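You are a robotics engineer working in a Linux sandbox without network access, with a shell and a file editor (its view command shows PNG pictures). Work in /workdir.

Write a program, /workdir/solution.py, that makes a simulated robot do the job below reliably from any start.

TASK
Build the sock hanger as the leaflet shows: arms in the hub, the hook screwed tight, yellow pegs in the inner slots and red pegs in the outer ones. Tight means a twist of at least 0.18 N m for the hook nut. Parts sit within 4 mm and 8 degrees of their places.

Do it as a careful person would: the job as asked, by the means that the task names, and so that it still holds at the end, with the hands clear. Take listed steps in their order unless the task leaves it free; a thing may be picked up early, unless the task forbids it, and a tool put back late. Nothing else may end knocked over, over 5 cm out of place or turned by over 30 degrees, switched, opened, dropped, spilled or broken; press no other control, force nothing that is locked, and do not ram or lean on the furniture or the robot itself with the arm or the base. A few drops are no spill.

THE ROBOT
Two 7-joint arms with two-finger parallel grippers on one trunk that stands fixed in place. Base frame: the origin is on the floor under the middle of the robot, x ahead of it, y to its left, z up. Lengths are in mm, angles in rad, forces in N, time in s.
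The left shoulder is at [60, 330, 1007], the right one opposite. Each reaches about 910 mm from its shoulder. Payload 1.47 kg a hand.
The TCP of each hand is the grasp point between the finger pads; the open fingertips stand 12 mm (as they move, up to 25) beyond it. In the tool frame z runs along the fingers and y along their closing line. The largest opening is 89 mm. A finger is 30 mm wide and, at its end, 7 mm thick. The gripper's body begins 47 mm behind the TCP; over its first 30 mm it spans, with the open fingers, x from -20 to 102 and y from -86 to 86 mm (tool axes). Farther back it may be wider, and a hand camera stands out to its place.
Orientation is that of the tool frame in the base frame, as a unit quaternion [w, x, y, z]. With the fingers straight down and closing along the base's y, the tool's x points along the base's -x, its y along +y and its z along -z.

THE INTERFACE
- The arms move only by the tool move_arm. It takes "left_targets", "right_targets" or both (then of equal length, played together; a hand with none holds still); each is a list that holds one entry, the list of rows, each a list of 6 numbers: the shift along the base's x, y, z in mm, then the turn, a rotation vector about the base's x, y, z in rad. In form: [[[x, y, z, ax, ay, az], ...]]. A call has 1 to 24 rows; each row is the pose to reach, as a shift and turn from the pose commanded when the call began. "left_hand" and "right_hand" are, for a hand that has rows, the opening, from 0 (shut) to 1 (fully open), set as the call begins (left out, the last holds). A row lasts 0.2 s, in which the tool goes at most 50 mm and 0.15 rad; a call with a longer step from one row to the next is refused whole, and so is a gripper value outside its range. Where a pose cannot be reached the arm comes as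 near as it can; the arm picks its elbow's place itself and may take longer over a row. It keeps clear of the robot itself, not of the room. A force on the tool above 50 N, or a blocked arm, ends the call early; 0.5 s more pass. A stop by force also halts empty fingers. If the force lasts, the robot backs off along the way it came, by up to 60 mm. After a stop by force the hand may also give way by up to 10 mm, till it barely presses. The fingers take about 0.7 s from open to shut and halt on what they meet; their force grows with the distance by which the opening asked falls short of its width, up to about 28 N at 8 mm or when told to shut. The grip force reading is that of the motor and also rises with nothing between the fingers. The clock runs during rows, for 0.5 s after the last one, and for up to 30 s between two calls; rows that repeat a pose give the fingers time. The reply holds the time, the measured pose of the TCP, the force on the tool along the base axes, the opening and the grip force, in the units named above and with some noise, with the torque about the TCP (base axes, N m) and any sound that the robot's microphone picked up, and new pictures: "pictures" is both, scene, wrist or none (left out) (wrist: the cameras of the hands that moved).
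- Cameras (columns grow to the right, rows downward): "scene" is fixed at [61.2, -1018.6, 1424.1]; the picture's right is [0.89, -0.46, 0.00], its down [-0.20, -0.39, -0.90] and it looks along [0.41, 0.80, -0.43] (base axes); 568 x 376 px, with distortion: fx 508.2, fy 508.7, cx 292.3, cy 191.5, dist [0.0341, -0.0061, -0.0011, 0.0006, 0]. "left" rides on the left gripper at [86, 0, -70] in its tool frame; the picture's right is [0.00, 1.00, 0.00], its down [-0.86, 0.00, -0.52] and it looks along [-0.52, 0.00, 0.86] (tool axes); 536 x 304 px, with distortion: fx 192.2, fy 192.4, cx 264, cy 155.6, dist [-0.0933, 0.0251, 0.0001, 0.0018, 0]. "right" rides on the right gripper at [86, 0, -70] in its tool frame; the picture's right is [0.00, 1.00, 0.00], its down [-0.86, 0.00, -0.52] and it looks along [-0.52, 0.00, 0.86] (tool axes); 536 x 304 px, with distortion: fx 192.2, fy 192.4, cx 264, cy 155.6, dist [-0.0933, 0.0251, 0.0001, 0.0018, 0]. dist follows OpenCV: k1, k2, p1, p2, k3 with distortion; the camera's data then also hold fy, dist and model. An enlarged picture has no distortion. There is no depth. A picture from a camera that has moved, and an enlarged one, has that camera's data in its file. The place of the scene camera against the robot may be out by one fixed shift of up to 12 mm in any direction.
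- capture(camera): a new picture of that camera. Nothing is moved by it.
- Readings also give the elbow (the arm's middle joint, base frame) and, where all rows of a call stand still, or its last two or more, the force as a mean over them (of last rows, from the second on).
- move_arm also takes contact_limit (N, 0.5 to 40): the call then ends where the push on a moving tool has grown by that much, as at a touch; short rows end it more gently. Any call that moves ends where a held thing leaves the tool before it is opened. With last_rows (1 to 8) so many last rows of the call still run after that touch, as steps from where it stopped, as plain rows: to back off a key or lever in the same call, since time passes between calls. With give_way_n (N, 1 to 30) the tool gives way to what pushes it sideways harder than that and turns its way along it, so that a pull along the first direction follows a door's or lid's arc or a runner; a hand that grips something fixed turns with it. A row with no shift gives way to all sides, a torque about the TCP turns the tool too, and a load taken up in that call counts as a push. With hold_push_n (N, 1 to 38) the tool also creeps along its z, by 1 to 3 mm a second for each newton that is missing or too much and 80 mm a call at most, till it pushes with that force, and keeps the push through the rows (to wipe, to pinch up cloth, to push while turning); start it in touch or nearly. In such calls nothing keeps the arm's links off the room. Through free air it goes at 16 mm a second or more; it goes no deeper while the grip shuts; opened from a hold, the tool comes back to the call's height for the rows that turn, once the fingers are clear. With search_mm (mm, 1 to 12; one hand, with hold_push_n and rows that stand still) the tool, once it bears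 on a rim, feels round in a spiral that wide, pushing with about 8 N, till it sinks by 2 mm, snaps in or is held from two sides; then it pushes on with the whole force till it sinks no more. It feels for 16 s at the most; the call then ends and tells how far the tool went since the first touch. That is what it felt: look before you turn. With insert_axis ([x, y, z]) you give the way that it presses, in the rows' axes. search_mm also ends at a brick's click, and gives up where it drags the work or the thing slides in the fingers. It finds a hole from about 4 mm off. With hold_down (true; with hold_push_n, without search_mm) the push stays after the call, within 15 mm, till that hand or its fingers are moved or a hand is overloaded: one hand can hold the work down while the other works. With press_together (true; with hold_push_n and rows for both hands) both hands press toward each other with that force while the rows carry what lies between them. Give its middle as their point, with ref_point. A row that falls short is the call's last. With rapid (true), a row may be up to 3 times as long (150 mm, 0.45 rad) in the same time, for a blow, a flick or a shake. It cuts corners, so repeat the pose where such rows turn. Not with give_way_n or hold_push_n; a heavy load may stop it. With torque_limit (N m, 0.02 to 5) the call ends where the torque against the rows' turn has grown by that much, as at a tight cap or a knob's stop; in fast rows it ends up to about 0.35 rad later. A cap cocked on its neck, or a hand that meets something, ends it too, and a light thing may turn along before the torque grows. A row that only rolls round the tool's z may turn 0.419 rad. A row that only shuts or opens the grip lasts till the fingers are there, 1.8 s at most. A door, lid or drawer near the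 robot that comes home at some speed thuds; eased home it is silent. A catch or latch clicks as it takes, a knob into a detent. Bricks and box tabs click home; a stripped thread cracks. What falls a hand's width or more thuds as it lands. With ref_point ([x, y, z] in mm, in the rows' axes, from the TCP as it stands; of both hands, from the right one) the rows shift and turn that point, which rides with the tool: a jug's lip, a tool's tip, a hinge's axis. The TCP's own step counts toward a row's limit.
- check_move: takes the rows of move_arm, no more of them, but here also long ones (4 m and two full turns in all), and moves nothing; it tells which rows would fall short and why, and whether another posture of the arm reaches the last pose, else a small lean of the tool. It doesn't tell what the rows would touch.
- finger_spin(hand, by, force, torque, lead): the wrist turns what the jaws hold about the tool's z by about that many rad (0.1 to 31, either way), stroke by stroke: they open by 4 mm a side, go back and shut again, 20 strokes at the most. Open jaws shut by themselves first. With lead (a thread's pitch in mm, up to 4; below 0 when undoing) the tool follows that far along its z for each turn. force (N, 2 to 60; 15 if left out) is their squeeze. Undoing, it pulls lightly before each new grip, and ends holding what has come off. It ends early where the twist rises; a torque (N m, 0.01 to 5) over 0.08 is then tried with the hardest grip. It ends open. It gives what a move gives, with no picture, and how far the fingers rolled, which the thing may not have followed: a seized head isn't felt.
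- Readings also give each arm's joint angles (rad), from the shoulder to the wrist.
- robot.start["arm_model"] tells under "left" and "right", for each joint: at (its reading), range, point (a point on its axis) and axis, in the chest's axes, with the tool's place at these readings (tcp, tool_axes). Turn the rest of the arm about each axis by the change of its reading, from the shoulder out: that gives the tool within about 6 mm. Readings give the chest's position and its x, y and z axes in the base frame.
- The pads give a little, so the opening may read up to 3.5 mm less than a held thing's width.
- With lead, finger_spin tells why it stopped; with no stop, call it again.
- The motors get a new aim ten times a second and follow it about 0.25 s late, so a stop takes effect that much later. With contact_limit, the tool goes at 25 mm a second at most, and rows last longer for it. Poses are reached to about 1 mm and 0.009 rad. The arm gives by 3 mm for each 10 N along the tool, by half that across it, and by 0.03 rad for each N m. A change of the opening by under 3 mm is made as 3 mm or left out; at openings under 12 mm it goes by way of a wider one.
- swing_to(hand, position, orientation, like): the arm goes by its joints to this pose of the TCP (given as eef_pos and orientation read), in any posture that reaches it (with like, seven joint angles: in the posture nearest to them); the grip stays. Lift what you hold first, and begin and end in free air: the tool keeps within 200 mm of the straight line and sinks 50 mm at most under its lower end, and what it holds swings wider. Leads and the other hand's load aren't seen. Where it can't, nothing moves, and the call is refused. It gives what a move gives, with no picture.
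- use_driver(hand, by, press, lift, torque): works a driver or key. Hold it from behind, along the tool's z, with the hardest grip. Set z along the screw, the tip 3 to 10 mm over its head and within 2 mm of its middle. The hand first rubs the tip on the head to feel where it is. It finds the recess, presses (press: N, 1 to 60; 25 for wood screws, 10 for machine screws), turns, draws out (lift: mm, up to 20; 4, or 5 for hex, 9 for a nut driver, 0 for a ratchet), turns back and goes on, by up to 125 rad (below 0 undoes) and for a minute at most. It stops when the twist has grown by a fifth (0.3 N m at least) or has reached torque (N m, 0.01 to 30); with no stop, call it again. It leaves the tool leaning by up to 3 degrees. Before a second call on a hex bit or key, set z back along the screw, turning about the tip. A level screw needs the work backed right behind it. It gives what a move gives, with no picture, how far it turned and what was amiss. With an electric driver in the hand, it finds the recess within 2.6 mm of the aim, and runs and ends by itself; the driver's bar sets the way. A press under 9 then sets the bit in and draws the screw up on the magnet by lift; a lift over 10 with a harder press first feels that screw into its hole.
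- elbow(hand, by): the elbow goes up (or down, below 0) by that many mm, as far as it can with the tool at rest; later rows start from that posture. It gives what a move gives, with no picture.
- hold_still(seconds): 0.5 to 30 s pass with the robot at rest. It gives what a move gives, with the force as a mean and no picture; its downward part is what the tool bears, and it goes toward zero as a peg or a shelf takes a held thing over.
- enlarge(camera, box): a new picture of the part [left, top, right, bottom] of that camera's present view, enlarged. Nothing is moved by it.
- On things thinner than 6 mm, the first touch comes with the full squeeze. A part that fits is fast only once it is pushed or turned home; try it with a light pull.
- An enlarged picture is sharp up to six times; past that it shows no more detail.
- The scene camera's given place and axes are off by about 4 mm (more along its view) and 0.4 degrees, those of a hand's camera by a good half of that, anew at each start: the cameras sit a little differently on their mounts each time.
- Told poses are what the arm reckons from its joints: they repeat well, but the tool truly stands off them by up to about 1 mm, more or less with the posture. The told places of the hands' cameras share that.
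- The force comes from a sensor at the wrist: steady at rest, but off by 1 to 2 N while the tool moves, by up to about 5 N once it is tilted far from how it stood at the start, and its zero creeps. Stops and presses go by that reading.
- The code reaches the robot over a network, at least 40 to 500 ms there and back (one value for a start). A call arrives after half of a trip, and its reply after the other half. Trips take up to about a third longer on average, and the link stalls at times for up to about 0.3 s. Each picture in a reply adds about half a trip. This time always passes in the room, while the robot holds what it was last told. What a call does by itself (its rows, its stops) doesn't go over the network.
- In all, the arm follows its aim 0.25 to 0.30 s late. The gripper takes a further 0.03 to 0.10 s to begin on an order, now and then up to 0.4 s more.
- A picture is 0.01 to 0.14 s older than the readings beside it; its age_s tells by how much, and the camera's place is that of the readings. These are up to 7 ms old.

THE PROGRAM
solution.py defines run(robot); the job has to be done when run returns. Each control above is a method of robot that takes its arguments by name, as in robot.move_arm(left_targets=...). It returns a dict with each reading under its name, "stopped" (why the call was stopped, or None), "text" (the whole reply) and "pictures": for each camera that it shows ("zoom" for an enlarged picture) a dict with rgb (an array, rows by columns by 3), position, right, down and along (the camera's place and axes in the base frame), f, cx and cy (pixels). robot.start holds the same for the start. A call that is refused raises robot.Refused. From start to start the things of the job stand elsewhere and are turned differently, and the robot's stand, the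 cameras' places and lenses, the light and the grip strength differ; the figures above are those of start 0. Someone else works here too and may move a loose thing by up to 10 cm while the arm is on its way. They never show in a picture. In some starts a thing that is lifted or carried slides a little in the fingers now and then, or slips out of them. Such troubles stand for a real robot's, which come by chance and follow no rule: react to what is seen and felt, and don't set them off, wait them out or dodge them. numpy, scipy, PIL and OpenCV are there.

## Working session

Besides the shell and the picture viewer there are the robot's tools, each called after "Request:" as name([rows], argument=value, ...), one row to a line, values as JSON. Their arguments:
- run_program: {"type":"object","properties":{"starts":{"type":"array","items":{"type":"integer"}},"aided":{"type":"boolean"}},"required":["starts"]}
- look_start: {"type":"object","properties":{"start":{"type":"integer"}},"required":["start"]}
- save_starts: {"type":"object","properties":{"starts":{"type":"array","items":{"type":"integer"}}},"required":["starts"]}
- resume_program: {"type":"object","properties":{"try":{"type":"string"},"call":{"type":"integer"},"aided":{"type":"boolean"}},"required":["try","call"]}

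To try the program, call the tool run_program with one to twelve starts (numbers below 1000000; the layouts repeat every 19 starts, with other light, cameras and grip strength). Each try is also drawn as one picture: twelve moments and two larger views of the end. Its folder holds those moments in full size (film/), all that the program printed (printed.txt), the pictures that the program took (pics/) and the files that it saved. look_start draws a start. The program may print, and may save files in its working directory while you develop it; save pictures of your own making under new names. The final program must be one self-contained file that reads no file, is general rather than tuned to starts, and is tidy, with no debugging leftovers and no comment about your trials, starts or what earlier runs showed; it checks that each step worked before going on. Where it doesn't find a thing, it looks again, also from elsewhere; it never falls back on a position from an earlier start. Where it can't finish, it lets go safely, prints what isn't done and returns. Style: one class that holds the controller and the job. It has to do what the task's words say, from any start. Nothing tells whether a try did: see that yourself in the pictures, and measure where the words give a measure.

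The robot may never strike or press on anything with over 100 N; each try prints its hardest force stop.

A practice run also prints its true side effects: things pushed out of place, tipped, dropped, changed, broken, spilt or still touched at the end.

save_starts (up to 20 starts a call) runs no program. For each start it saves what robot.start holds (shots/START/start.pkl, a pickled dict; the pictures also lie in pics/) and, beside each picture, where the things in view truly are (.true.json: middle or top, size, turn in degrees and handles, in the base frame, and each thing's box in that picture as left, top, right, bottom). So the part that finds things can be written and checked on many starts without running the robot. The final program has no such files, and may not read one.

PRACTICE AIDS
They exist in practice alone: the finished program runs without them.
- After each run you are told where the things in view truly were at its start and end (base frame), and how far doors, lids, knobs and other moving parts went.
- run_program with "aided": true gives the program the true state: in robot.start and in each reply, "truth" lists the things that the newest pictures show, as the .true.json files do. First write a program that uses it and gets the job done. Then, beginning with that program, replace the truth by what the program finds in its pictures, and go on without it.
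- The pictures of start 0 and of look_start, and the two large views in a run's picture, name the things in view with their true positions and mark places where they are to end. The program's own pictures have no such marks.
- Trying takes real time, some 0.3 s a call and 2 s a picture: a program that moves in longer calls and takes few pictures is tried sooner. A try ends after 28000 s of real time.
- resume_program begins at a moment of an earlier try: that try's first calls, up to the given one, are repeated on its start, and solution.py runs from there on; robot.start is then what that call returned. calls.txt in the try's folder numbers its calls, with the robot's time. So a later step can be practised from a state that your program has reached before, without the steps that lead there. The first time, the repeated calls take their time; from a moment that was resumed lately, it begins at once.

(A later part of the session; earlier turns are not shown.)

```bash
cd /workdir; cat dev/p3_control.py dev/p5_run.py dev/dbg.py dev/x_common.py
```

```text
class SockHanger:
    """The controller of both arms and the job that it does with them."""

    def __init__(self, robot):
        self.robot = robot
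        self.readings = dict(robot.start)
        self.hands = {name: self.describe_hand(name) for name in HANDS}
        self.left, self.right = self.hands.values()
        self.table = TABLE_HEIGHT
        self.leaflet = Record(kind=None, shape=LEAFLET, pose=None)
        self.hub = Record(kind=HUBS, shape=HUB, pose=None)
        self.things = [self.leaflet, self.hub]
        self.sockets = [Record(kind=ARMS, holder=self.hub, place=seat, part=None) for seat in SEATS]
        self.stud = Record(kind=HOOK, holder=self.hub, place=shift(z=THREAD), part=None)
        self.sockets.append(self.stud)
        self.wide_views, self.misses, self.scans = [], [], 0
        self.tight = self.finished = False

    # ------------------------------------------------------------ kinematics

    def describe_hand(self, name):
        start = self.robot.start
        model, picture = start["arm_model"][name], start["pictures"][name]
        chest = frame(start["chest position"], *start["chest axes"])
        axes = unit(np.array(model["axis"]) @ chest[:3, :3].T)
        home = chest @ frame(model["tcp"], *model["tool_axes"])
        aim = frame(start[name + "_eef_pos"], *home[:3, :3].T)
        return Record(name=name, side=1 if name == "left" else -1, zero=np.array(model["at"]),
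                      limits=np.array(model["range"]).T, points=apply(chest, model["point"]), axes=axes,
                      cross=np.array([np.cross(np.eye(3), axis) for axis in axes]), home=home, aim=aim,
                      mount=inv(aim) @ camera_pose(picture), trim=np.eye(4), calibrated=False, lens=picture, load=None)

    @staticmethod
    def forward(hand, postures):
        """Tool poses, joint points and joint axes for rows of joint angles."""
        angles = np.atleast_2d(postures) - hand.zero
        rotation, offset = np.tile(np.eye(3), (len(angles), 1, 1)), np.zeros((len(angles), 3))
        points, axes = [], []
        for point, axis, cross, angle in zip(hand.points, hand.axes, hand.cross, angles.T[:, :, None, None]):
            points.append(rotation @ point + offset)
            axes.append(rotation @ axis)
            rotation = rotation @ (np.eye(3) + np.sin(angle) * cross + (1 - np.cos(angle)) * cross @ cross)
            offset = points[-1] - rotation @ point
        poses = np.tile(np.eye(4), (len(angles), 1, 1))
        poses[:, :3, :3], poses[:, :3, 3] = rotation, offset
        return poses @ hand.home, np.stack(points, 1), np.stack(axes, 1)

    def postures(self, hand, poses):
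        """Elbow-up joint angles for tool poses, and the strain of each: infinite where out of reach."""
        poses = np.asarray(poses).reshape(-1, 4, 4)
        wrist = poses[:, :3, 3] - 240 * poses[:, :3, 2] - hand.points[0]
        q = np.tile([0, 0.2, 0, 1.7, 0, 1.3, 0], (len(poses), 1))
        q[:, 0] = heading(wrist.T) * hand.axes[0, 2]
        now = self.forward(hand, q)[0]
        twist = np.swapaxes(now[:, :3, :3], 1, 2) @ poses[:, :3, :3]
        spin = np.arctan2(twist[:, 1, 0] - twist[:, 0, 1], twist[:, 0, 0] + twist[:, 1, 1])
        q[:, 6] = spin * np.sign(hand.axes[6] @ hand.home[:3, 2])
        free, todo = [0, 1, 3, 4, 5, 6], np.arange(len(poses))
        for _ in range(30):
            now, points, axes = self.forward(hand, q[todo])
            turns = Rotation.from_matrix(poses[todo, :3, :3] @ np.swapaxes(now[:, :3, :3], 1, 2)).as_rotvec()
            error = np.c_[(poses[todo, :3, 3] - now[:, :3, 3]) / 300, turns]
            slopes = np.concatenate([np.cross(axes, now[:, None, :3, 3] - points) / 300, axes], 2)[:, free]
            step = np.linalg.solve(slopes @ np.swapaxes(slopes, 1, 2) + 1e-3 * np.eye(6), slopes @ error[..., None])[..., 0]
            q[todo[:, None], free] += step / np.maximum(1, np.abs(step).max(1, keepdims=True) / 0.5)
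            q[:, 3] = np.maximum(q[:, 3], 0.45)
            todo = todo[norm(error, axis=1) > 1e-3]
            if not len(todo):
                break
        q[:, [4, 6]] = wrap(q[:, [4, 6]])
        room = np.minimum(q - hand.limits[0], hand.limits[1] - q).min(1) - 0.07
        slack = np.minimum.reduce([room * 2, (q[:, 3] - 0.62), (q[:, 5] - 0.25)])
        strain = np.where(slack > 0, np.maximum(0, 1 - slack / 0.4) ** 2, np.inf)
        strain[todo] = np.inf
        return q, strain

    def joints(self, hand):
        return np.array(self.readings[hand.name + "_joint angles"])

    def pose(self, hand):
        w, x, y, z = self.readings[hand.name + "_orientation"]
        return shift(*self.readings[hand.name + "_eef_pos"]) @ turn(*Rotation.from_quat([x, y, z, w]).as_rotvec())

    def opening(self, hand):
        return self.readings[hand.name + "_gripper_width"]

    # ------------------------------------------------------------ clearance

    def stance(self, hand, posture=None, opening=None):
        """A hand's tool pose, gripper shape and arm (as balls) in a posture, by default the present one."""
        poses, points, _ = self.forward(hand, self.joints(hand) if posture is None else posture)
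        tool, (shoulder, elbow, wrist) = poses[0], points[0, [0, 3, 5]]
        balls = np.vstack([np.linspace(shoulder, elbow, 5), np.linspace(elbow, wrist, 7)[1:],
                           apply(tool, [(0, 0, -245), (0, 0, -205), (0, 0, -165)])])
        return Record(tool=tool, gripper=gripper_shape(round(self.opening(hand) if opening is None else opening)),
                      balls=balls, radii=np.array([70] * 5 + [70, 70, 65, 60, 60, 55, 52, 45, 42]))

    def obstacles(self, *ignored):
        return [(thing.pose, thing.shape) for thing in self.things
                if thing.pose is not None and not among(thing, ignored)]

    @staticmethod
    def mutual_gap(a, b):
        """The least distance between two stances, the grippers among themselves left aside."""
        balls = (norm(a.balls[:, None] - b.balls, axis=2) - a.radii[:, None] - b.radii).min()
        return min(balls, gap(a.balls, [(b.tool, b.gripper)], a.radii), gap(b.balls, [(a.tool, a.gripper)], b.radii))

    def arm_gap(self, stance, obstacles):
        """How far the arm's links stay from the table and the obstacles."""
        over_table = stance.balls[:, 2] - stance.radii - self.table - 25
        return min(over_table.min(), gap(stance.balls, obstacles, stance.radii))

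    def free_room(self, stance, obstacles, load=None):
        """How far the arm, its gripper and its load stay from the table and the obstacles."""
        points = apply(stance.tool, stance.gripper.skin)
        if load:
            points = np.vstack([points, apply(stance.tool @ load.grip, load.shape.skin)])
        return min(points[:, 2].min() - self.table - 22, gap(points, obstacles), self.arm_gap(stance, obstacles))

    def clearance(self, hand, posture, obstacles, other):
        """The free room round the arm in a posture, the other arm's stance included."""
        stance = self.stance(hand, posture)
        return min(self.free_room(stance, obstacles + [(other.tool, other.gripper)], hand.load),
                   self.mutual_gap(stance, other))

    # ------------------------------------------------------------ motion

    def call(self, control, **arguments):
        reply = getattr(self.robot, control)(**arguments)
        self.readings.update(reply)
        for hand in self.hands.values():
            if hand.load:
                hand.load.pose = self.pose(hand) @ hand.load.grip
        return reply

    def follow(self, hand, way, opening=None, step=25.0, spin=0.12, rest=1, **options):
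        """Shifts and turns the tool, at most step mm and spin rad a row. Tells whether it went unstopped."""
        if opening is not None:
            options[hand.name + "_hand"] = float(np.clip(opening / FULL_OPENING, 0, 1))
        count = int(max(norm(way[:3]) / step, norm(way[3:]) / spin)) + 1
        strides = np.array([np.divide(way, count)] * count + [np.zeros(6)] * rest)
        for first in range(0, len(strides), 24):
            rows = np.cumsum(strides[first:first + 24], axis=0)
            if self.call("move_arm", **{hand.name + "_targets": [rows.tolist()]}, **options)["stopped"]:
                hand.aim = self.pose(hand)
                return False
            hand.aim = advance(hand.aim, rows[-1])
        return True

    def move(self, hand, goal, **options):
        return self.follow(hand, between(hand.aim, goal), **options)

    def force(self, hand):
        return np.array(self.readings[hand.name + "_contact_force"])

    def twist(self, hand):
        return self.readings[hand.name + "_wrist_torque"][2]

    def press(self, hand, push, zero):
        """Leans on what the hand holds, straight down with that force, and gives way to the sides."""
        for _ in range(12):
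            excess = self.force(hand) - zero - push * Z
            if norm(excess) < 1 + push / 15:
                break
            self.follow(hand, np.r_[np.clip(excess * (0.35, 0.35, 0.5), -7, 7), 0, 0, 0], step=4)

    def grip(self, hand, opening):
        self.follow(hand, np.zeros(6), opening, rest=0)
        return self.opening(hand)

    def swing(self, hand, posture):
        goal = self.forward(hand, posture)[0][0]
        x, y, z, w = Rotation.from_matrix(goal[:3, :3]).as_quat().tolist()
        reply = self.call("swing_to", hand=hand.name, position=goal[:3, 3].tolist(), orientation=[w, x, y, z],
                          like=posture.tolist())
        hand.aim = self.pose(hand) if reply["stopped"] else goal
        return not reply["stopped"]

    def route(self, hand, goal):
        """Postures that lead to the goal posture, raised at the shoulder as far as the way needs it."""
        obstacles, other = self.obstacles(hand.load), self.stance(self.hands[OTHER[hand.name]])
        start = self.joints(hand)
        ends = [self.clearance(hand, q, obstacles, other) for q in (start, goal)]

        def free(a, b):
            path = np.linspace(a, b, int((np.abs(b - a) / [0.03, 0.03, 0.1, 0.04, 0.08, 0.08, 0.15]).max()) + 2)
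            tips = self.forward(hand, path)[0][:, :3, 3]
            if tips[:, 2].min() < min(tips[0, 2], tips[-1, 2]) - 35:
                return False
            need = 16 if ends[0] > 20 < ends[1] else np.minimum(16, np.minimum(
                ends[0] - 2 + 0.1 * norm(tips - self.pose(hand)[:3, 3], axis=1),
                ends[1] - 2 + 0.1 * norm(tips - self.forward(hand, goal)[0][0, :3, 3], axis=1)))
            return all(self.clearance(hand, q, obstacles, other) > room
                       for q, room in zip(path, np.broadcast_to(need, len(path))))

        lifts = (0, 0.12, 0.25, 0.42, 0.65)
        for first, last in sorted(product(lifts, repeat=2), key=lambda pair: max(pair) + 0.3 * sum(pair)):
            stops = [start] + [q - lift * np.eye(7)[1] for q, lift in ((start, first), (goal, last)) if lift] + [goal]
            if all(free(a, b) for a, b in zip(stops, stops[1:])):
                return stops
        return None

    def travel(self, hand, goal, optional=False):
        """Takes the tool through free air to a pose. If that is optional, it tells whether there was a way."""
        (posture,), (strain,) = self.postures(hand, goal)
        stops = self.route(hand, posture) if strain < np.inf else None
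        if stops is None:
            if optional:
                return False
            raise Setback(f"the {hand.name} hand has no free way")
        for a, b in zip(stops, stops[1:]):
            pieces = int(np.abs(b - a)[:6].max() / 1.1) + 1
            for q in np.linspace(a, b, pieces + 1)[1:]:
                if not self.swing(hand, q):
                    raise Setback(f"the {hand.name} hand was stopped on its way: {self.readings['stopped']}")
        self.move(hand, goal, rest=0)
        return True

    def park(self, hand):
        goal = shift(290, 500 * hand.side, 1100) @ upright(0.6 * hand.side)
        if apart(hand.aim, goal)[0] > 5:
            self.travel(hand, goal)

    # ------------------------------------------------------------ looking

    def look(self, hand, points=None, margin=10.0):
        """A view through the hand's camera, enlarged to the given points and a margin in mm round them."""
        lens = hand.lens
        size = np.array(lens["rgb"].shape[1::-1])
        low, span = np.zeros(2), size
        if points is not None:
            local = apply(inv(hand.aim @ hand.mount @ hand.trim), points)
            depth = np.maximum(local[:, 2:], 20)
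            flat = np.clip(local[:, :2] / depth, -1.7, 1.7)
            square = (flat ** 2).sum(1, keepdims=True)
            flat *= 1 + lens["dist"][0] * square + lens["dist"][1] * square ** 2
            pixels = np.vstack([flat + s * margin / depth for s in (1, -1)]) * lens["f"] + (lens["cx"], lens["cy"])
            pixels = np.clip(pixels, 0, size)
            span = size * np.clip((np.ptp(pixels, axis=0) / size).max(), 1 / 6, 1)
            low = np.clip((pixels.min(0) + pixels.max(0) - span) / 2, 0, size - span)
        area = [int(round(v)) for v in (*low, *(low + span))]
        picture = self.call("enlarge", camera=hand.name, box=area)["pictures"]["zoom"]
        told = camera_pose(picture)
        tool, other = told @ inv(hand.mount), self.hands[OTHER[hand.name]]
        blinds = [(tool, gripper_shape(round(self.opening(hand))).blinds),
                  (self.pose(other), gripper_shape(round(self.opening(other))))]
        view = make_view(picture["rgb"].astype(np.float32) / 255, picture["f"], (picture["cx"], picture["cy"]),
                         told @ hand.trim, blinds)
        view.hand, view.tool, view.told, view.grippers = hand, tool, told, blinds
        return view

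    @staticmethod
    def viewpoint(hand, target, orientation, reach):
        """The tool pose that shows the target, reach mm away, in the part of the picture clear of the fingers."""
        return shift(*target) @ orientation @ shift(*-apply(hand.mount, reach * unit(np.array([0, -0.28, 1]))))


def run(robot):
    SockHanger(robot).build()


import pickle, time
from PIL import Image
np.set_printoptions(precision=2, suppress=True, linewidth=160)
def dump_view(v):
    return dict(rgb=(v.rgb*255+.5).astype(np.uint8), f=v.f, cx=v.middle[0], cy=v.middle[1], camera=v.camera, told=v.told, tool=v.tool, opening=v.opening, hand=v.hand.name, other=v.grippers[1][0])
def load_view(f):
    d=pickle.load(open(f,'rb')); v=make_view(d['rgb'].astype(np.float32)/255,d['f'],(d['cx'],d['cy']),d['camera'],[(d['tool'],gripper_shape(round(d['opening'])).blinds)]); v.tool=d['tool']; v.told=d['told']; v.hand=d['hand']; v.opening=d['opening']; return v
def overlay(v, items, k=2):
    im=cv2.resize((v.rgb*255).astype(np.uint8),None,fx=k,fy=k,interpolation=cv2.INTER_CUBIC)
    for body,pose in items:
        for a in visible_edges(v,body,pose)[1]: cv2.circle(im,tuple(np.round(((a+.5)*k-.5)*16).astype(int)),9*k,(255,0,255),-1,cv2.LINE_AA,4)
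    return Image.fromarray(im)
def ps(M):
    return f"{M[:3,3]} {Rotation.from_matrix(M[:3,:3]).as_euler('ZYX',degrees=True)}"
class Dev(SockHanger):
    n=0
    def look(self,hand,*a,**k):
        v=super().look(hand,*a,**k); v.opening=self.opening(hand)
        self.n+=1; v.n=self.n; pickle.dump(dump_view(v),open(f'v{self.n:03d}.pkl','wb')); return v
    def truth(self,name): return [t for t in self.robot.start['truth'] if t['name']==name]
import traceback
LOG=open('log.txt','w')
def log(*a):
    print(*a,file=LOG); LOG.flush()
_print=print
def print(*a,**k):
    if 'file' in k: return _print(*a,**k)
    log('PRINT',*a)
    if not str(a[0]).startswith('Setback'): _print(*a)
KINDS={k.name:k for k in (ARMS,HOOK,YELLOW,RED,HUBS)}
_locate=locate
def locate(views,body,colour,guesses,*a,**k):
    t=time.process_time(); r=_locate(views,body,colour,guesses,*a,**k)
    g=min(guesses,key=lambda g:apart(g,r.pose)[0]+60*apart(g,r.pose)[1]); d=between(g,r.pose)
    who=[f.name for f in traceback.extract_stack()[-5:-1] if f.name not in('spot','find_hanger')][-1]
    log(f'    loc {who} {colour} v{[v.n for v in views]} s={r.score:.2f} n={r.count} d={d[:3].round(1)} {np.degrees(d[3:]).round(1)}')
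    for v in views:
        v.items=getattr(v,'items',[])+[(body,r.pose)]; overlay(v,[(body,r.pose)]).save(f'o{v.n:03d}.jpg')
    return r
class XX(Dev):
    calls=0
    def save(self):
        d=dict(vars(self)); d.pop('robot'); d['readings']={k:v for k,v in self.readings.items() if k!='pictures'}; d['wide_views']=[] if self.mounted() else self.wide_views
        pickle.dump(d,open(f'state_{self.calls}.pkl','wb'))
    def call(self,c,**a):
        self.calls+=1
        r=super().call(c,**a)
        if r.get('stopped'): log('    stop',self.calls,r['stopped'][:100])
        for l in r.get('text','').split('\n'):
            if 'sound' in l or 'heard' in l or 'microphone' in l: log('    SOUND',self.calls,l)
        return r
    @classmethod
    def load(cls,robot,f):
        j=cls.__new__(cls); vars(j).update(pickle.load(open(f,'rb'))); j.robot=robot
        for t in j.things:
            if t.kind: t.kind=KINDS[t.kind.name]; t.shape=t.kind.shape
            else: t.shape=LEAFLET if t is j.leaflet else RACK
        for s in j.sockets: s.kind=KINDS[s.kind.name]
        j.misses=[(KINDS[k.name],c) for k,c in j.misses]
        return j
    def st(self,hand,tag=''):
        r=self.readings; n=hand.name
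        log(tag,ps(self.pose(hand)),'F',r[n+'_contact_force'],'T',r[n+'_wrist_torque'],'w',r[n+'_gripper_width'],'q7',r[n+'_joint angles'][6])
    def plan(self,part):
        t=time.process_time(); p=super().plan(part)
        log('  plan',part.kind.name,p and [(s.hand.name,s.grasp.pose[:3,3].round().tolist(),s.grasp.pose[:3,2].round(1).tolist(),round(float(s.cost),1),round(float(getattr(s,'crowding',0)),1)) for s in p],f'{time.process_time()-t:.1f}s call {self.calls}'); return p
    def next_step(self):
        self.save(); log('STEP call',self.calls,'t',self.readings['clock'],'mounted',len(self.mounted()),'hub',ps(self.hub.pose)); super().next_step()
    def take_stock(self):
        if self.calls and not getattr(self,'resumed',0): self.save(); log('STOCK call',self.calls)
        if getattr(self,'resumed',0)==1: self.resumed=0; return
        self.resumed=0
        super().take_stock()
    def survey(self):
        t=time.process_time(); super().survey()
        log('SURVEY',f'{time.process_time()-t:.0f}s table {self.table:.1f}',[(t.kind.name[:3],*apply(t.pose,t.shape.centre).round().astype(int).tolist()) for t in self.things if t.kind and not among(t,self.mounted())])
    def calibrate(self,hand):
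        super().calibrate(hand); log('calib',hand.name,ps(hand.trim))
    def better_place(self):
        g=super().better_place(); log('better place',None if g is None else g[:2,3],self.awkwardness(self.hub.pose[None,:2,3])); return g
    def enters(self,hand,pose):
        part=hand.load; ok=super().enters(hand,pose); log('  enters',ok,'dz',round((part.pose-pose)[2,3],1),self.force(hand)); return ok
    def note_mounted(self,part):
        ok=super().note_mounted(part)
        if ok:
            s=[s for s in self.sockets if s.part is part][0]; log('  MOUNTED',part.kind.name,ps(inv(s.holder.pose@s.place)@part.pose))
        return ok
    def press(self,hand,push,zero):
        if push==0: self.st(hand,'  stroke end')
        c=self.calls; super().press(hand,push,zero)
        if push>20: self.st(hand,f'  pressed {self.calls-c}')
    def view_nut(self):
        h=super().view_nut(); log('  nut height',round(h,2),'rel yaw',round(np.degrees(wrap(heading(self.stud.part.pose[:3,0])-heading(self.hub.pose[:3,0]))),1)); return h
def run(robot):
    if RESUME:
        j=XX.load(robot,RESUME); j.resumed=RESUME_MODE
    else: j=XX(robot)
    j.build()
RESUME=None
```

```bash
cd /workdir; sed -n 1,330p dev/p4_job.py
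```

```text
    def views_of(self, hand, point, radius, angles, count):
        """Up to count views of a point from the (yaw, lean, reach) angles that the arm can take."""
        outwards, views = heading(point - hand.points[0]), []
        self.park(self.hands[OTHER[hand.name]])
        for yaw, lean, reach in angles:
            goal = self.viewpoint(hand, point, upright(outwards + yaw, lean), reach)
            if len(views) < count and self.travel(hand, goal, optional=True):
                views.append(self.look(hand, point[None], radius))
        if not views:
            raise Setback(f"the {hand.name} hand finds no place to look from")
        return views

    def nearer_hand(self, point):
        return min(self.hands.values(), key=lambda hand: norm(point - hand.points[0]) + 400 * bool(hand.load))

    def spot(self, thing, views, guesses, reach, spread, pivot=None, tries=3):
        """Fits a thing to views in which all other things may hide parts of it."""
        for view in views:
            view.blinds = view.grippers + self.obstacles(thing)
        return locate(views, thing.shape, thing.kind.colour, guesses, reach, spread, pivot, tries)

    def inspect(self, part):
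        """Looks closely at a loose part, from two sides, and tells whether it lies there."""
        centre = apply(part.pose, part.shape.centre)
        angles = [(0.8, -0.15, 190), (-0.8, -0.15, 190), (0, 0.7, 210), (1.6, -0.1, 190), (-1.6, -0.1, 190),
                  (0.7, 0.7, 230), (-0.7, 0.7, 230), (0, 0.3, 260), (0, 0.75, 280), (0, 0.8, 350)]
        views = self.views_of(self.nearer_hand(centre), centre, part.shape.radius + 20, angles, 2)
        flips = [part.pose @ flip for flip in part.kind.flips]
        found = self.spot(part, views, flips, 22, (10, 10, 8, 0.2, 0.2, 0.2), tries=len(flips))
        if found.score > FOUND:
            part.pose = found.pose
        return found.score > FOUND

    def check_load(self, hand):
        """Measures how the part lies in the fingers, and tells whether it has stayed as it was."""
        part = hand.load
        if self.opening(hand) < 2:
            raise Setback(f"the {part.kind.name} has slipped out of the fingers")
        view = self.look(hand, apply(hand.aim @ part.grip, part.shape.corners), 10)
        pivot = view.tool @ shift(z=18)
        before = view.tool @ part.grip
        found = self.spot(part, [view], [before], 3, (1.5, 0.4, 1.5, 0.01, 0.02, 0.01), pivot)
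        if found.score < 0.62:
            slips = [pivot @ shift(z=z) @ turn(y=pitch) @ inv(pivot) @ before
                     for z in (-3, 0, 3, 6) for pitch in np.arange(-0.6, 0.61, 0.06)]
            slid = self.spot(part, [view], slips, 12, (3, 0.6, 3, 0.02, 0.1, 0.02), pivot, 6)
            found = slid if slid.score > found.score + 0.06 else found
        if found.score < 0.3:
            self.put_down(hand)
            raise Setback(f"the {part.kind.name} was not seen in the fingers")
        part.pose, part.grip = found.pose, inv(view.tool) @ found.pose
        return strayed(part.shape, before, found.pose) < 4

    # ------------------------------------------------------------ the hanger and the table

    def mounted(self):
        return [socket.part for socket in self.sockets if socket.part]

    def loose(self, kind):
        return [thing for thing in self.things if thing.kind is kind and not among(thing, self.mounted())]

    def empty(self, kind):
        return [socket for socket in self.sockets if socket.kind is kind and not socket.part]

    def forget(self, parts):
        self.things = [thing for thing in self.things if not among(thing, parts)]

    def note_hanger(self, pose):
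        """Notes a new place of the hub on the table, and with it of all that is mounted on it."""
        pose = shift(*pose[:2, 3], self.table + HUB_HEIGHT) @ turn(z=heading(pose[:3, 0]))
        for part in self.mounted():
            part.pose = pose @ inv(self.hub.pose) @ part.pose
        self.hub.pose = pose

    def find_hanger(self, views, reach=8, turns=(0,)):
        """Fits the hub with its arms and pegs to views, and tells whether it was found."""
        members = [self.hub] + [part for part in self.mounted() if part.kind is not HOOK]
        body = joined([(inv(self.hub.pose) @ thing.pose, thing.shape) for thing in members])
        for view in views:
            view.blinds = view.grippers + self.obstacles(*members)
        guesses = [self.hub.pose @ turn(z=yaw) for yaw in turns]
        found = locate(views, body, None, guesses, reach, (4, 4, 0.7, 0.002, 0.002, 0.06), tries=min(len(turns), 4))
        if found.score > FOUND:
            self.note_hanger(found.pose)
        return found.score > FOUND

    def view_hanger(self, count=1):
        """Views of the whole hanger from above, if it stands about where it is thought to; else none."""
        centre = apply(self.hub.pose, (0, 0, -20))
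        angles = [(0.6, 0, 330), (-0.6, 0, 330), (0, 0.3, 330), (0, 0.7, 340), (0.6, 0.7, 340), (0, 0.85, 400)]
        views = self.views_of(self.nearer_hand(centre), centre, 125, angles, count)
        turns = np.radians(np.arange(0, 360 if self.mounted() else 90, 6))
        return views if self.find_hanger(views) or self.find_hanger(views, 40, turns) else []

    def calibrate(self, hand):
        """Views of the hub from many sides give the camera's true place on the hand, and the table's height."""
        angles = [(0, 0.27, 230), (1.5, -0.15, 190), (1.5, 0.6, 190), (0, -0.2, 170), (-1.5, 0.6, 190),
                  (-1.5, -0.15, 190), (0, 0.7, 190), (0.8, 0.7, 240), (-0.8, 0.7, 240), (0, 0.9, 280)]
        views = self.views_of(hand, apply(self.hub.pose, (0, 0, -25)), 68, angles, 6)
        second = self.hands[OTHER[hand.name]].calibrated
        first = self.spot(self.hub, views[:1], [self.hub.pose], 20, (8, 8, 2, 0.005, 0.005, 0.1))
        spread = (1, 1, 0.5, 0.002, 0.002, 0.01) if second else (5, 5, 3, 0.002, 0.002, 0.1)
        found = fit(HUB, self.hub.pose if second else first.pose, views, (18, 14, 10, 7, 5, 3, 2, 2), spread,
                    trim=(2, 2, 2, 0.005, 0.005, 0.005))
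        if found.score < 0.6:
            raise Setback("the hub is not where it was seen")
        hand.trim, hand.calibrated = inv(views[0].told) @ views[0].camera, True
        if not second:
            self.table = found.pose[2, 3] - HUB_HEIGHT
            self.note_hanger(found.pose)

    def scan(self):
        """Enlarged views of the table strip by strip, from other places each time; notes wide views on the way."""
        aside, lean = ((0, 0.27), (55, 0.45), (-55, 0.1))[self.scans % 3]
        self.scans += 1
        close, self.wide_views = [], []
        for hand, strips in ((self.right, (-410, -270, -130)), (self.left, (0, 150, 300, 450, 600))):
            self.park(self.hands[OTHER[hand.name]])
            for y in np.add(strips, aside):
                height, yaw = self.table + 20, np.copysign(PI / 2, y - hand.points[0, 1])
                if self.travel(hand, self.viewpoint(hand, (530, y, height), upright(yaw, lean), 480), optional=True):
                    close.append(self.look(hand, box(200, 860, y - 170, y + 170, height, height), 0))
                    if -200 < y < 370:
                        self.wide_views.append(self.look(hand))
        return close

    def survey(self):
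        """Looks over the whole table for the leaflet, the hanger and the parts that are still to be mounted."""
        views = self.scan()
        leaflet = find_leaflet(self.wide_views, self.table)
        if leaflet.score > 0.5:
            self.leaflet.pose = leaflet.pose
        if self.leaflet.pose is None:
            raise Setback("the leaflet is not found")
        if self.hub.pose is None or not self.view_hanger():
            for view in views:
                view.blinds = view.grippers + [(self.leaflet.pose, LEAFLET)]
            for lead in search(views, HUB, HUBS.colour, HUBS.rests, self.table)[:4]:
                self.note_hanger(lead.pose)
                if self.view_hanger():
                    break
            else:
                raise Setback("the hub is not found")
        for hand in self.hands.values():
            if not hand.calibrated:
                self.calibrate(hand)
        held = [hand.load for hand in self.hands.values()]
        self.forget([part for kind in STEPS for part in self.loose(kind) if not among(part, held)])
        for view in views:
            view.camera, view.blinds = view.told @ view.hand.trim, view.grippers + self.obstacles(*self.racks())
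        for kind in STEPS:
            self.note_parts(kind, views)

    def racks(self):
        return [thing for thing in self.things if thing.shape is RACK]

    def note_parts(self, kind, views):
        """Takes the likeliest sightings for the missing parts of a kind; places where none was found count less."""
        missing = (1 if kind is HOOK else 4) - sum(thing.kind is kind for thing in self.things)
        rests = kind.rests + kind.falls * (self.scans > 1)
        leads = search(views, kind.shape, kind.colour, rests, self.table) if missing else []
        for lead in leads:
            lead.score *= 0.6 ** sum(other is kind and norm(lead.centre - centre) < 25 for other, centre in self.misses)
        for lead in ranked(leads)[:missing]:
            self.things.append(Record(kind=kind, shape=kind.shape, pose=lead.pose, setbacks=0))
            if kind.shape is PEG and lead.pose[2, 2] > 0.9 and self.scans == 1:
                self.things.append(Record(kind=None, shape=RACK, pose=lead.pose))

    # ------------------------------------------------------------ planning

    def stations(self, hand, part, pose, grasps, socket=None):
        """The grasps by which the arm reaches the part at a pose, backs off from it and lifts it."""
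        grasps = [grasp for grasp in grasps if (pose @ grasp.pose)[2, 2] < -0.6]
        tools = np.reshape([pose @ grasp.pose for grasp in grasps], (-1, 4, 4))
        postures, strains = self.postures(hand, np.stack([tools, tools @ BACK, shift(z=part.kind.lift) @ tools], 1))
        return [Record(hand=hand, grasp=grasp, pose=pose, tool=tool, postures=q, socket=socket, crowding=None,
                       pivot=None, cost=strain.sum() + 3 * (1 + tool[2, 2]) + grasp.cost * (1 if socket else 0.2))
                for grasp, tool, q, strain in zip(grasps, tools, postures.reshape(-1, 3, 7), strains.reshape(-1, 3))
                if strain.sum() < np.inf and np.ptp(q, axis=0).max() < 1]

    def crowding(self, station, part):
        """A cost for how little room a station leaves; picks the opening that leaves the most."""
        if station.crowding is None:
            obstacles, tool = self.obstacles(part), station.tool
            floor = np.clip(apply(station.pose, part.shape.corners)[:, 2].min(), self.table, self.table + BOARD)
            choices = []
            for slack in (20, 13, 8, 4.5):
                gripper = gripper_shape(round(station.grasp.width + slack))
                heights = apply(tool, gripper.skin)[:, 2] - floor
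                over_floor = np.where(gripper.skin[:, 2] > -20, 3 * heights + 3, heights - 15).min()
                choices.append((min(room(tool, gripper, obstacles), over_floor, slack / 2), slack))
            least, slack = max(choices)
            station.opening = station.grasp.width + slack
            gripper = gripper_shape(round(station.opening))
            for step in (tool @ BACK, shift(z=part.kind.lift / 2) @ tool, shift(z=part.kind.lift) @ tool):
                least = min(least, room(step, gripper, obstacles))
            least = min([least] + [self.arm_gap(self.stance(station.hand, q), obstacles) - 10 for q in station.postures])
            station.crowding = max(0, 8 - least) ** 2 / 8 if least > 0.8 else np.inf
        return station.crowding

    def direct(self, part, starts, ends):
        """The cheapest pair of stations that have the same hand and grasp, or None."""
        def bound(pair):
            return pair[0].cost + pair[1].cost

        pairs = [(a, b) for a, b in product(starts, ends) if a.hand is b.hand and a.grasp is b.grasp]
        return cheapest(sorted(pairs, key=bound), bound, lambda pair: sum(self.crowding(end, part) for end in pair))

    def meeting(self, part, giver, taker):
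        """Where in the air the part can pass from one hand's grasp to the other's, or None."""
        a, b = giver.grasp.pose, taker.grasp.pose
        shapes = [gripper_shape(round(side.grasp.width + 20)) for side in (giver, taker)]
        passes = [(a, b), (a @ shift(z=-25), b), (a, b @ shift(z=-25)), (a @ BACK, b), (a, b @ BACK)]
        if a[:3, 2] @ b[:3, 2] > 0.5 or any(room(p, shapes[0], [(q, shapes[1])]) < 9 for p, q in passes):
            return None
        across = unit(a[:3, 2] - b[:3, 2])
        down = a[:3, 2] + b[:3, 2] - 0.01 * (a[:3, 0] + a[:3, 1])
        down = unit(down - across * (down @ across))
        local = frame((a[:3, 3] + b[:3, 3]) / 2, across, np.cross(down, across), down)
        options = list(product((-150, 0, 150), (170, 260), (0, 0.5, -0.5), (0, 0.6, -0.6, 1.2, -1.2)))
        poses = np.array([shift(self.hub.pose[0, 3], y, self.table + z) @ upright(yaw - giver.hand.side * PI / 2)
                          @ turn(x=roll) for y, z, yaw, roll in options]) @ inv(local)
        costs, sides = np.abs(options) @ (0.001, 0.004, 0.4, 0.4), []
        for side in (giver, taker):
            tools = poses @ side.grasp.pose
            postures, strains = self.postures(side.hand, np.stack([tools, tools @ BACK], 1))
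            sides.append(postures.reshape(-1, 2, 7))
            costs += strains.reshape(-1, 2).sum(1) + np.where(np.ptp(sides[-1], axis=1).max(1) < 1, 0, np.inf)
        obstacles = self.obstacles(part)
        for k in np.argsort(costs)[:min(40, np.isfinite(costs).sum())]:
            stances = [[self.stance(side.hand, q, side.grasp.width + 20) for q in postures[k]]
                       for side, postures in zip((giver, taker), sides)]
            if (room(poses[k], part.shape, obstacles) > 22
                    and all(self.mutual_gap(p, q) > 22 for p, q in product(*stances))
                    and all(self.free_room(stance, obstacles) > 22 for stance in stances[0] + stances[1])):
                return Record(pose=poses[k], hand=taker.hand, grasp=taker.grasp, opening=taker.grasp.width + 20,
                              pivot=poses[k] @ shift(*part.shape.centre), cost=costs[k])
        return None

    def plan(self, part):
        """The cheapest way of a part into an empty socket: a first station, any hand-overs and a last station."""
        kind, holder = part.kind, self.holder(part)
        grasps = {name: kind.grasps for name in HANDS}
        if holder:
            held = Record(pose=inv(part.grip), width=self.opening(holder), cost=0.0)
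            starts = [Record(hand=holder, grasp=held, cost=0.0, crowding=0.0)]
            grasps[holder.name] = kind.grasps + [held]
        else:
            starts = [s for hand in self.hands.values() for s in self.stations(hand, part, part.pose, kind.grasps)]
        ends = [end for hand, socket, twist in product(self.hands.values(), self.empty(kind), kind.symmetry)
                for end in self.stations(hand, part, socket.holder.pose @ socket.place @ twist, grasps[hand.name], socket)]
        direct = self.direct(part, starts, ends)
        if direct:
            return direct
        starts, ends = self.roomy(part, starts), self.roomy(part, ends)
        pairs = sorted(product(starts, ends), key=lambda pair: sum(end.cost + end.crowding for end in pair))
        for start, end in pairs:
            meeting = start.hand is not end.hand and self.meeting(part, start, end)
            if meeting:
                return start, meeting, end
        for start, end in [pair for pair in pairs if pair[0].hand is pair[1].hand][:12]:
            for grasp in sorted(kind.grasps, key=lambda grasp: grasp.cost):
                middle = Record(hand=self.hands[OTHER[start.hand.name]], grasp=grasp)
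                first = self.meeting(part, start, middle)
                second = first and self.meeting(part, middle, end)
                if second:
                    return start, first, second, end
        return None

    def roomy(self, part, stations):
        """Of the stations with room enough, the cheapest for each hand and grasp."""
        chosen = {}
        for station in sorted(stations, key=lambda station: station.cost):
            key = station.hand.name, id(station.grasp)
            if key not in chosen and self.crowding(station, part) < np.inf:
                chosen[key] = station
        return list(chosen.values())

    def holder(self, part):
        return next((hand for hand in self.hands.values() if hand.load is part), None)

    def awkwardness(self, places):
        """For each place of the hub: how far the arms would have to stretch, and how near other things would be."""
        def stretch(points):
            reach = np.array([norm(points - hand.points[0, :2], axis=-1) for hand in self.hands.values()])
            return (np.maximum(reach - 650, 0) / 60) ** 2 + (np.maximum(300 - reach, 0) / 40) ** 2

        cost = 6 * stretch(places).min(0)
        for kind, radius in ((ARMS, 60), (YELLOW, ARM_SEAT + SLOTS["yellow"]), (RED, ARM_SEAT + SLOTS["red"])):
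            parts = np.reshape([apply(part.pose, part.shape.centre)[:2] for part in self.loose(kind)], (-1, 2))
            orders = np.array(list(permutations(range(4), len(parts))), int)
            for yaw in (0, PI / 6, PI / 3):
                slots = np.array([apply(turn(z=yaw + k * PI / 2), radius * X)[:2] for k in range(4)])
                both = stretch(parts)[:, None, :, None] + stretch(places[:, None] + slots)[:, :, None]
                cost += both.min(0)[:, np.arange(len(parts)), orders].sum(2).min(1) / 3
        for kind, wanted in zip(STEPS, (140, 140, 190, 190)):
            for part in self.loose(kind):
                cost += (np.maximum(wanted - norm(places - apply(part.pose, part.shape.centre)[:2], axis=1), 0) / 25) ** 2
        ahead = -apply(inv(self.leaflet.pose), np.c_[places, np.zeros(len(places))])[:, 0]
        return cost + (np.maximum(150 - ahead, 0) / 25) ** 2

    def better_place(self):
        """A place to which the hub can slide over bare table and where the work is easier, or None."""
        here = self.hub.pose[:2, 3]
        places = here + np.array(list(product(range(-240, 241, 15), repeat=2)))
        gains = self.awkwardness(here[None]) - self.awkwardness(places) - norm(places - here, axis=1) / 150
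        rim = np.vstack([circle(r, 0, 24)[:, :2] for r in (35, 68)])
        for place in places[np.argsort(-gains)[:(gains > 1.0).sum()]]:
            path = np.linspace(here, place, int(norm(place - here) / 25) + 2)[1:]
            points = (path[:, None] + np.where(norm(rim, axis=1) > 50, 0.85, 1)[:, None] * rim).reshape(-1, 2)
            points = np.vstack([points, place + rim])
            points = np.c_[points, np.full(len(points), self.table)][norm(points - here, axis=1) > 72]
            wood = np.nan_to_num(bare_table(self.wide_views, points[None])[:, 0]).max(0)
            if (wood < 0.5).sum() <= 1:
                return shift(*(place - here)) @ self.hub.pose
        return None

    # ------------------------------------------------------------ handling

    def seize(self, part, station):
        """Brings the open hand before the part, looks, closes in and grips. False where the part lies otherwise."""
        hand, grasp = station.hand, station.grasp
        sure = FOUND if station.pivot is None else 0.6 * FOUND
        self.grip(hand, station.opening)
        self.travel(hand, part.pose @ grasp.pose @ BACK)
        view = self.look(hand, apply(part.pose, part.shape.corners), 12)
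        found = self.spot(part, [view], [part.pose], 8, (3, 3, 1, 0.02, 0.02, 0.04), station.pivot)
        if found.score < sure:
            raise Setback(f"the {part.kind.name} is no longer where it was")
        stray, part.pose = strayed(part.shape, part.pose, found.pose), found.pose
```

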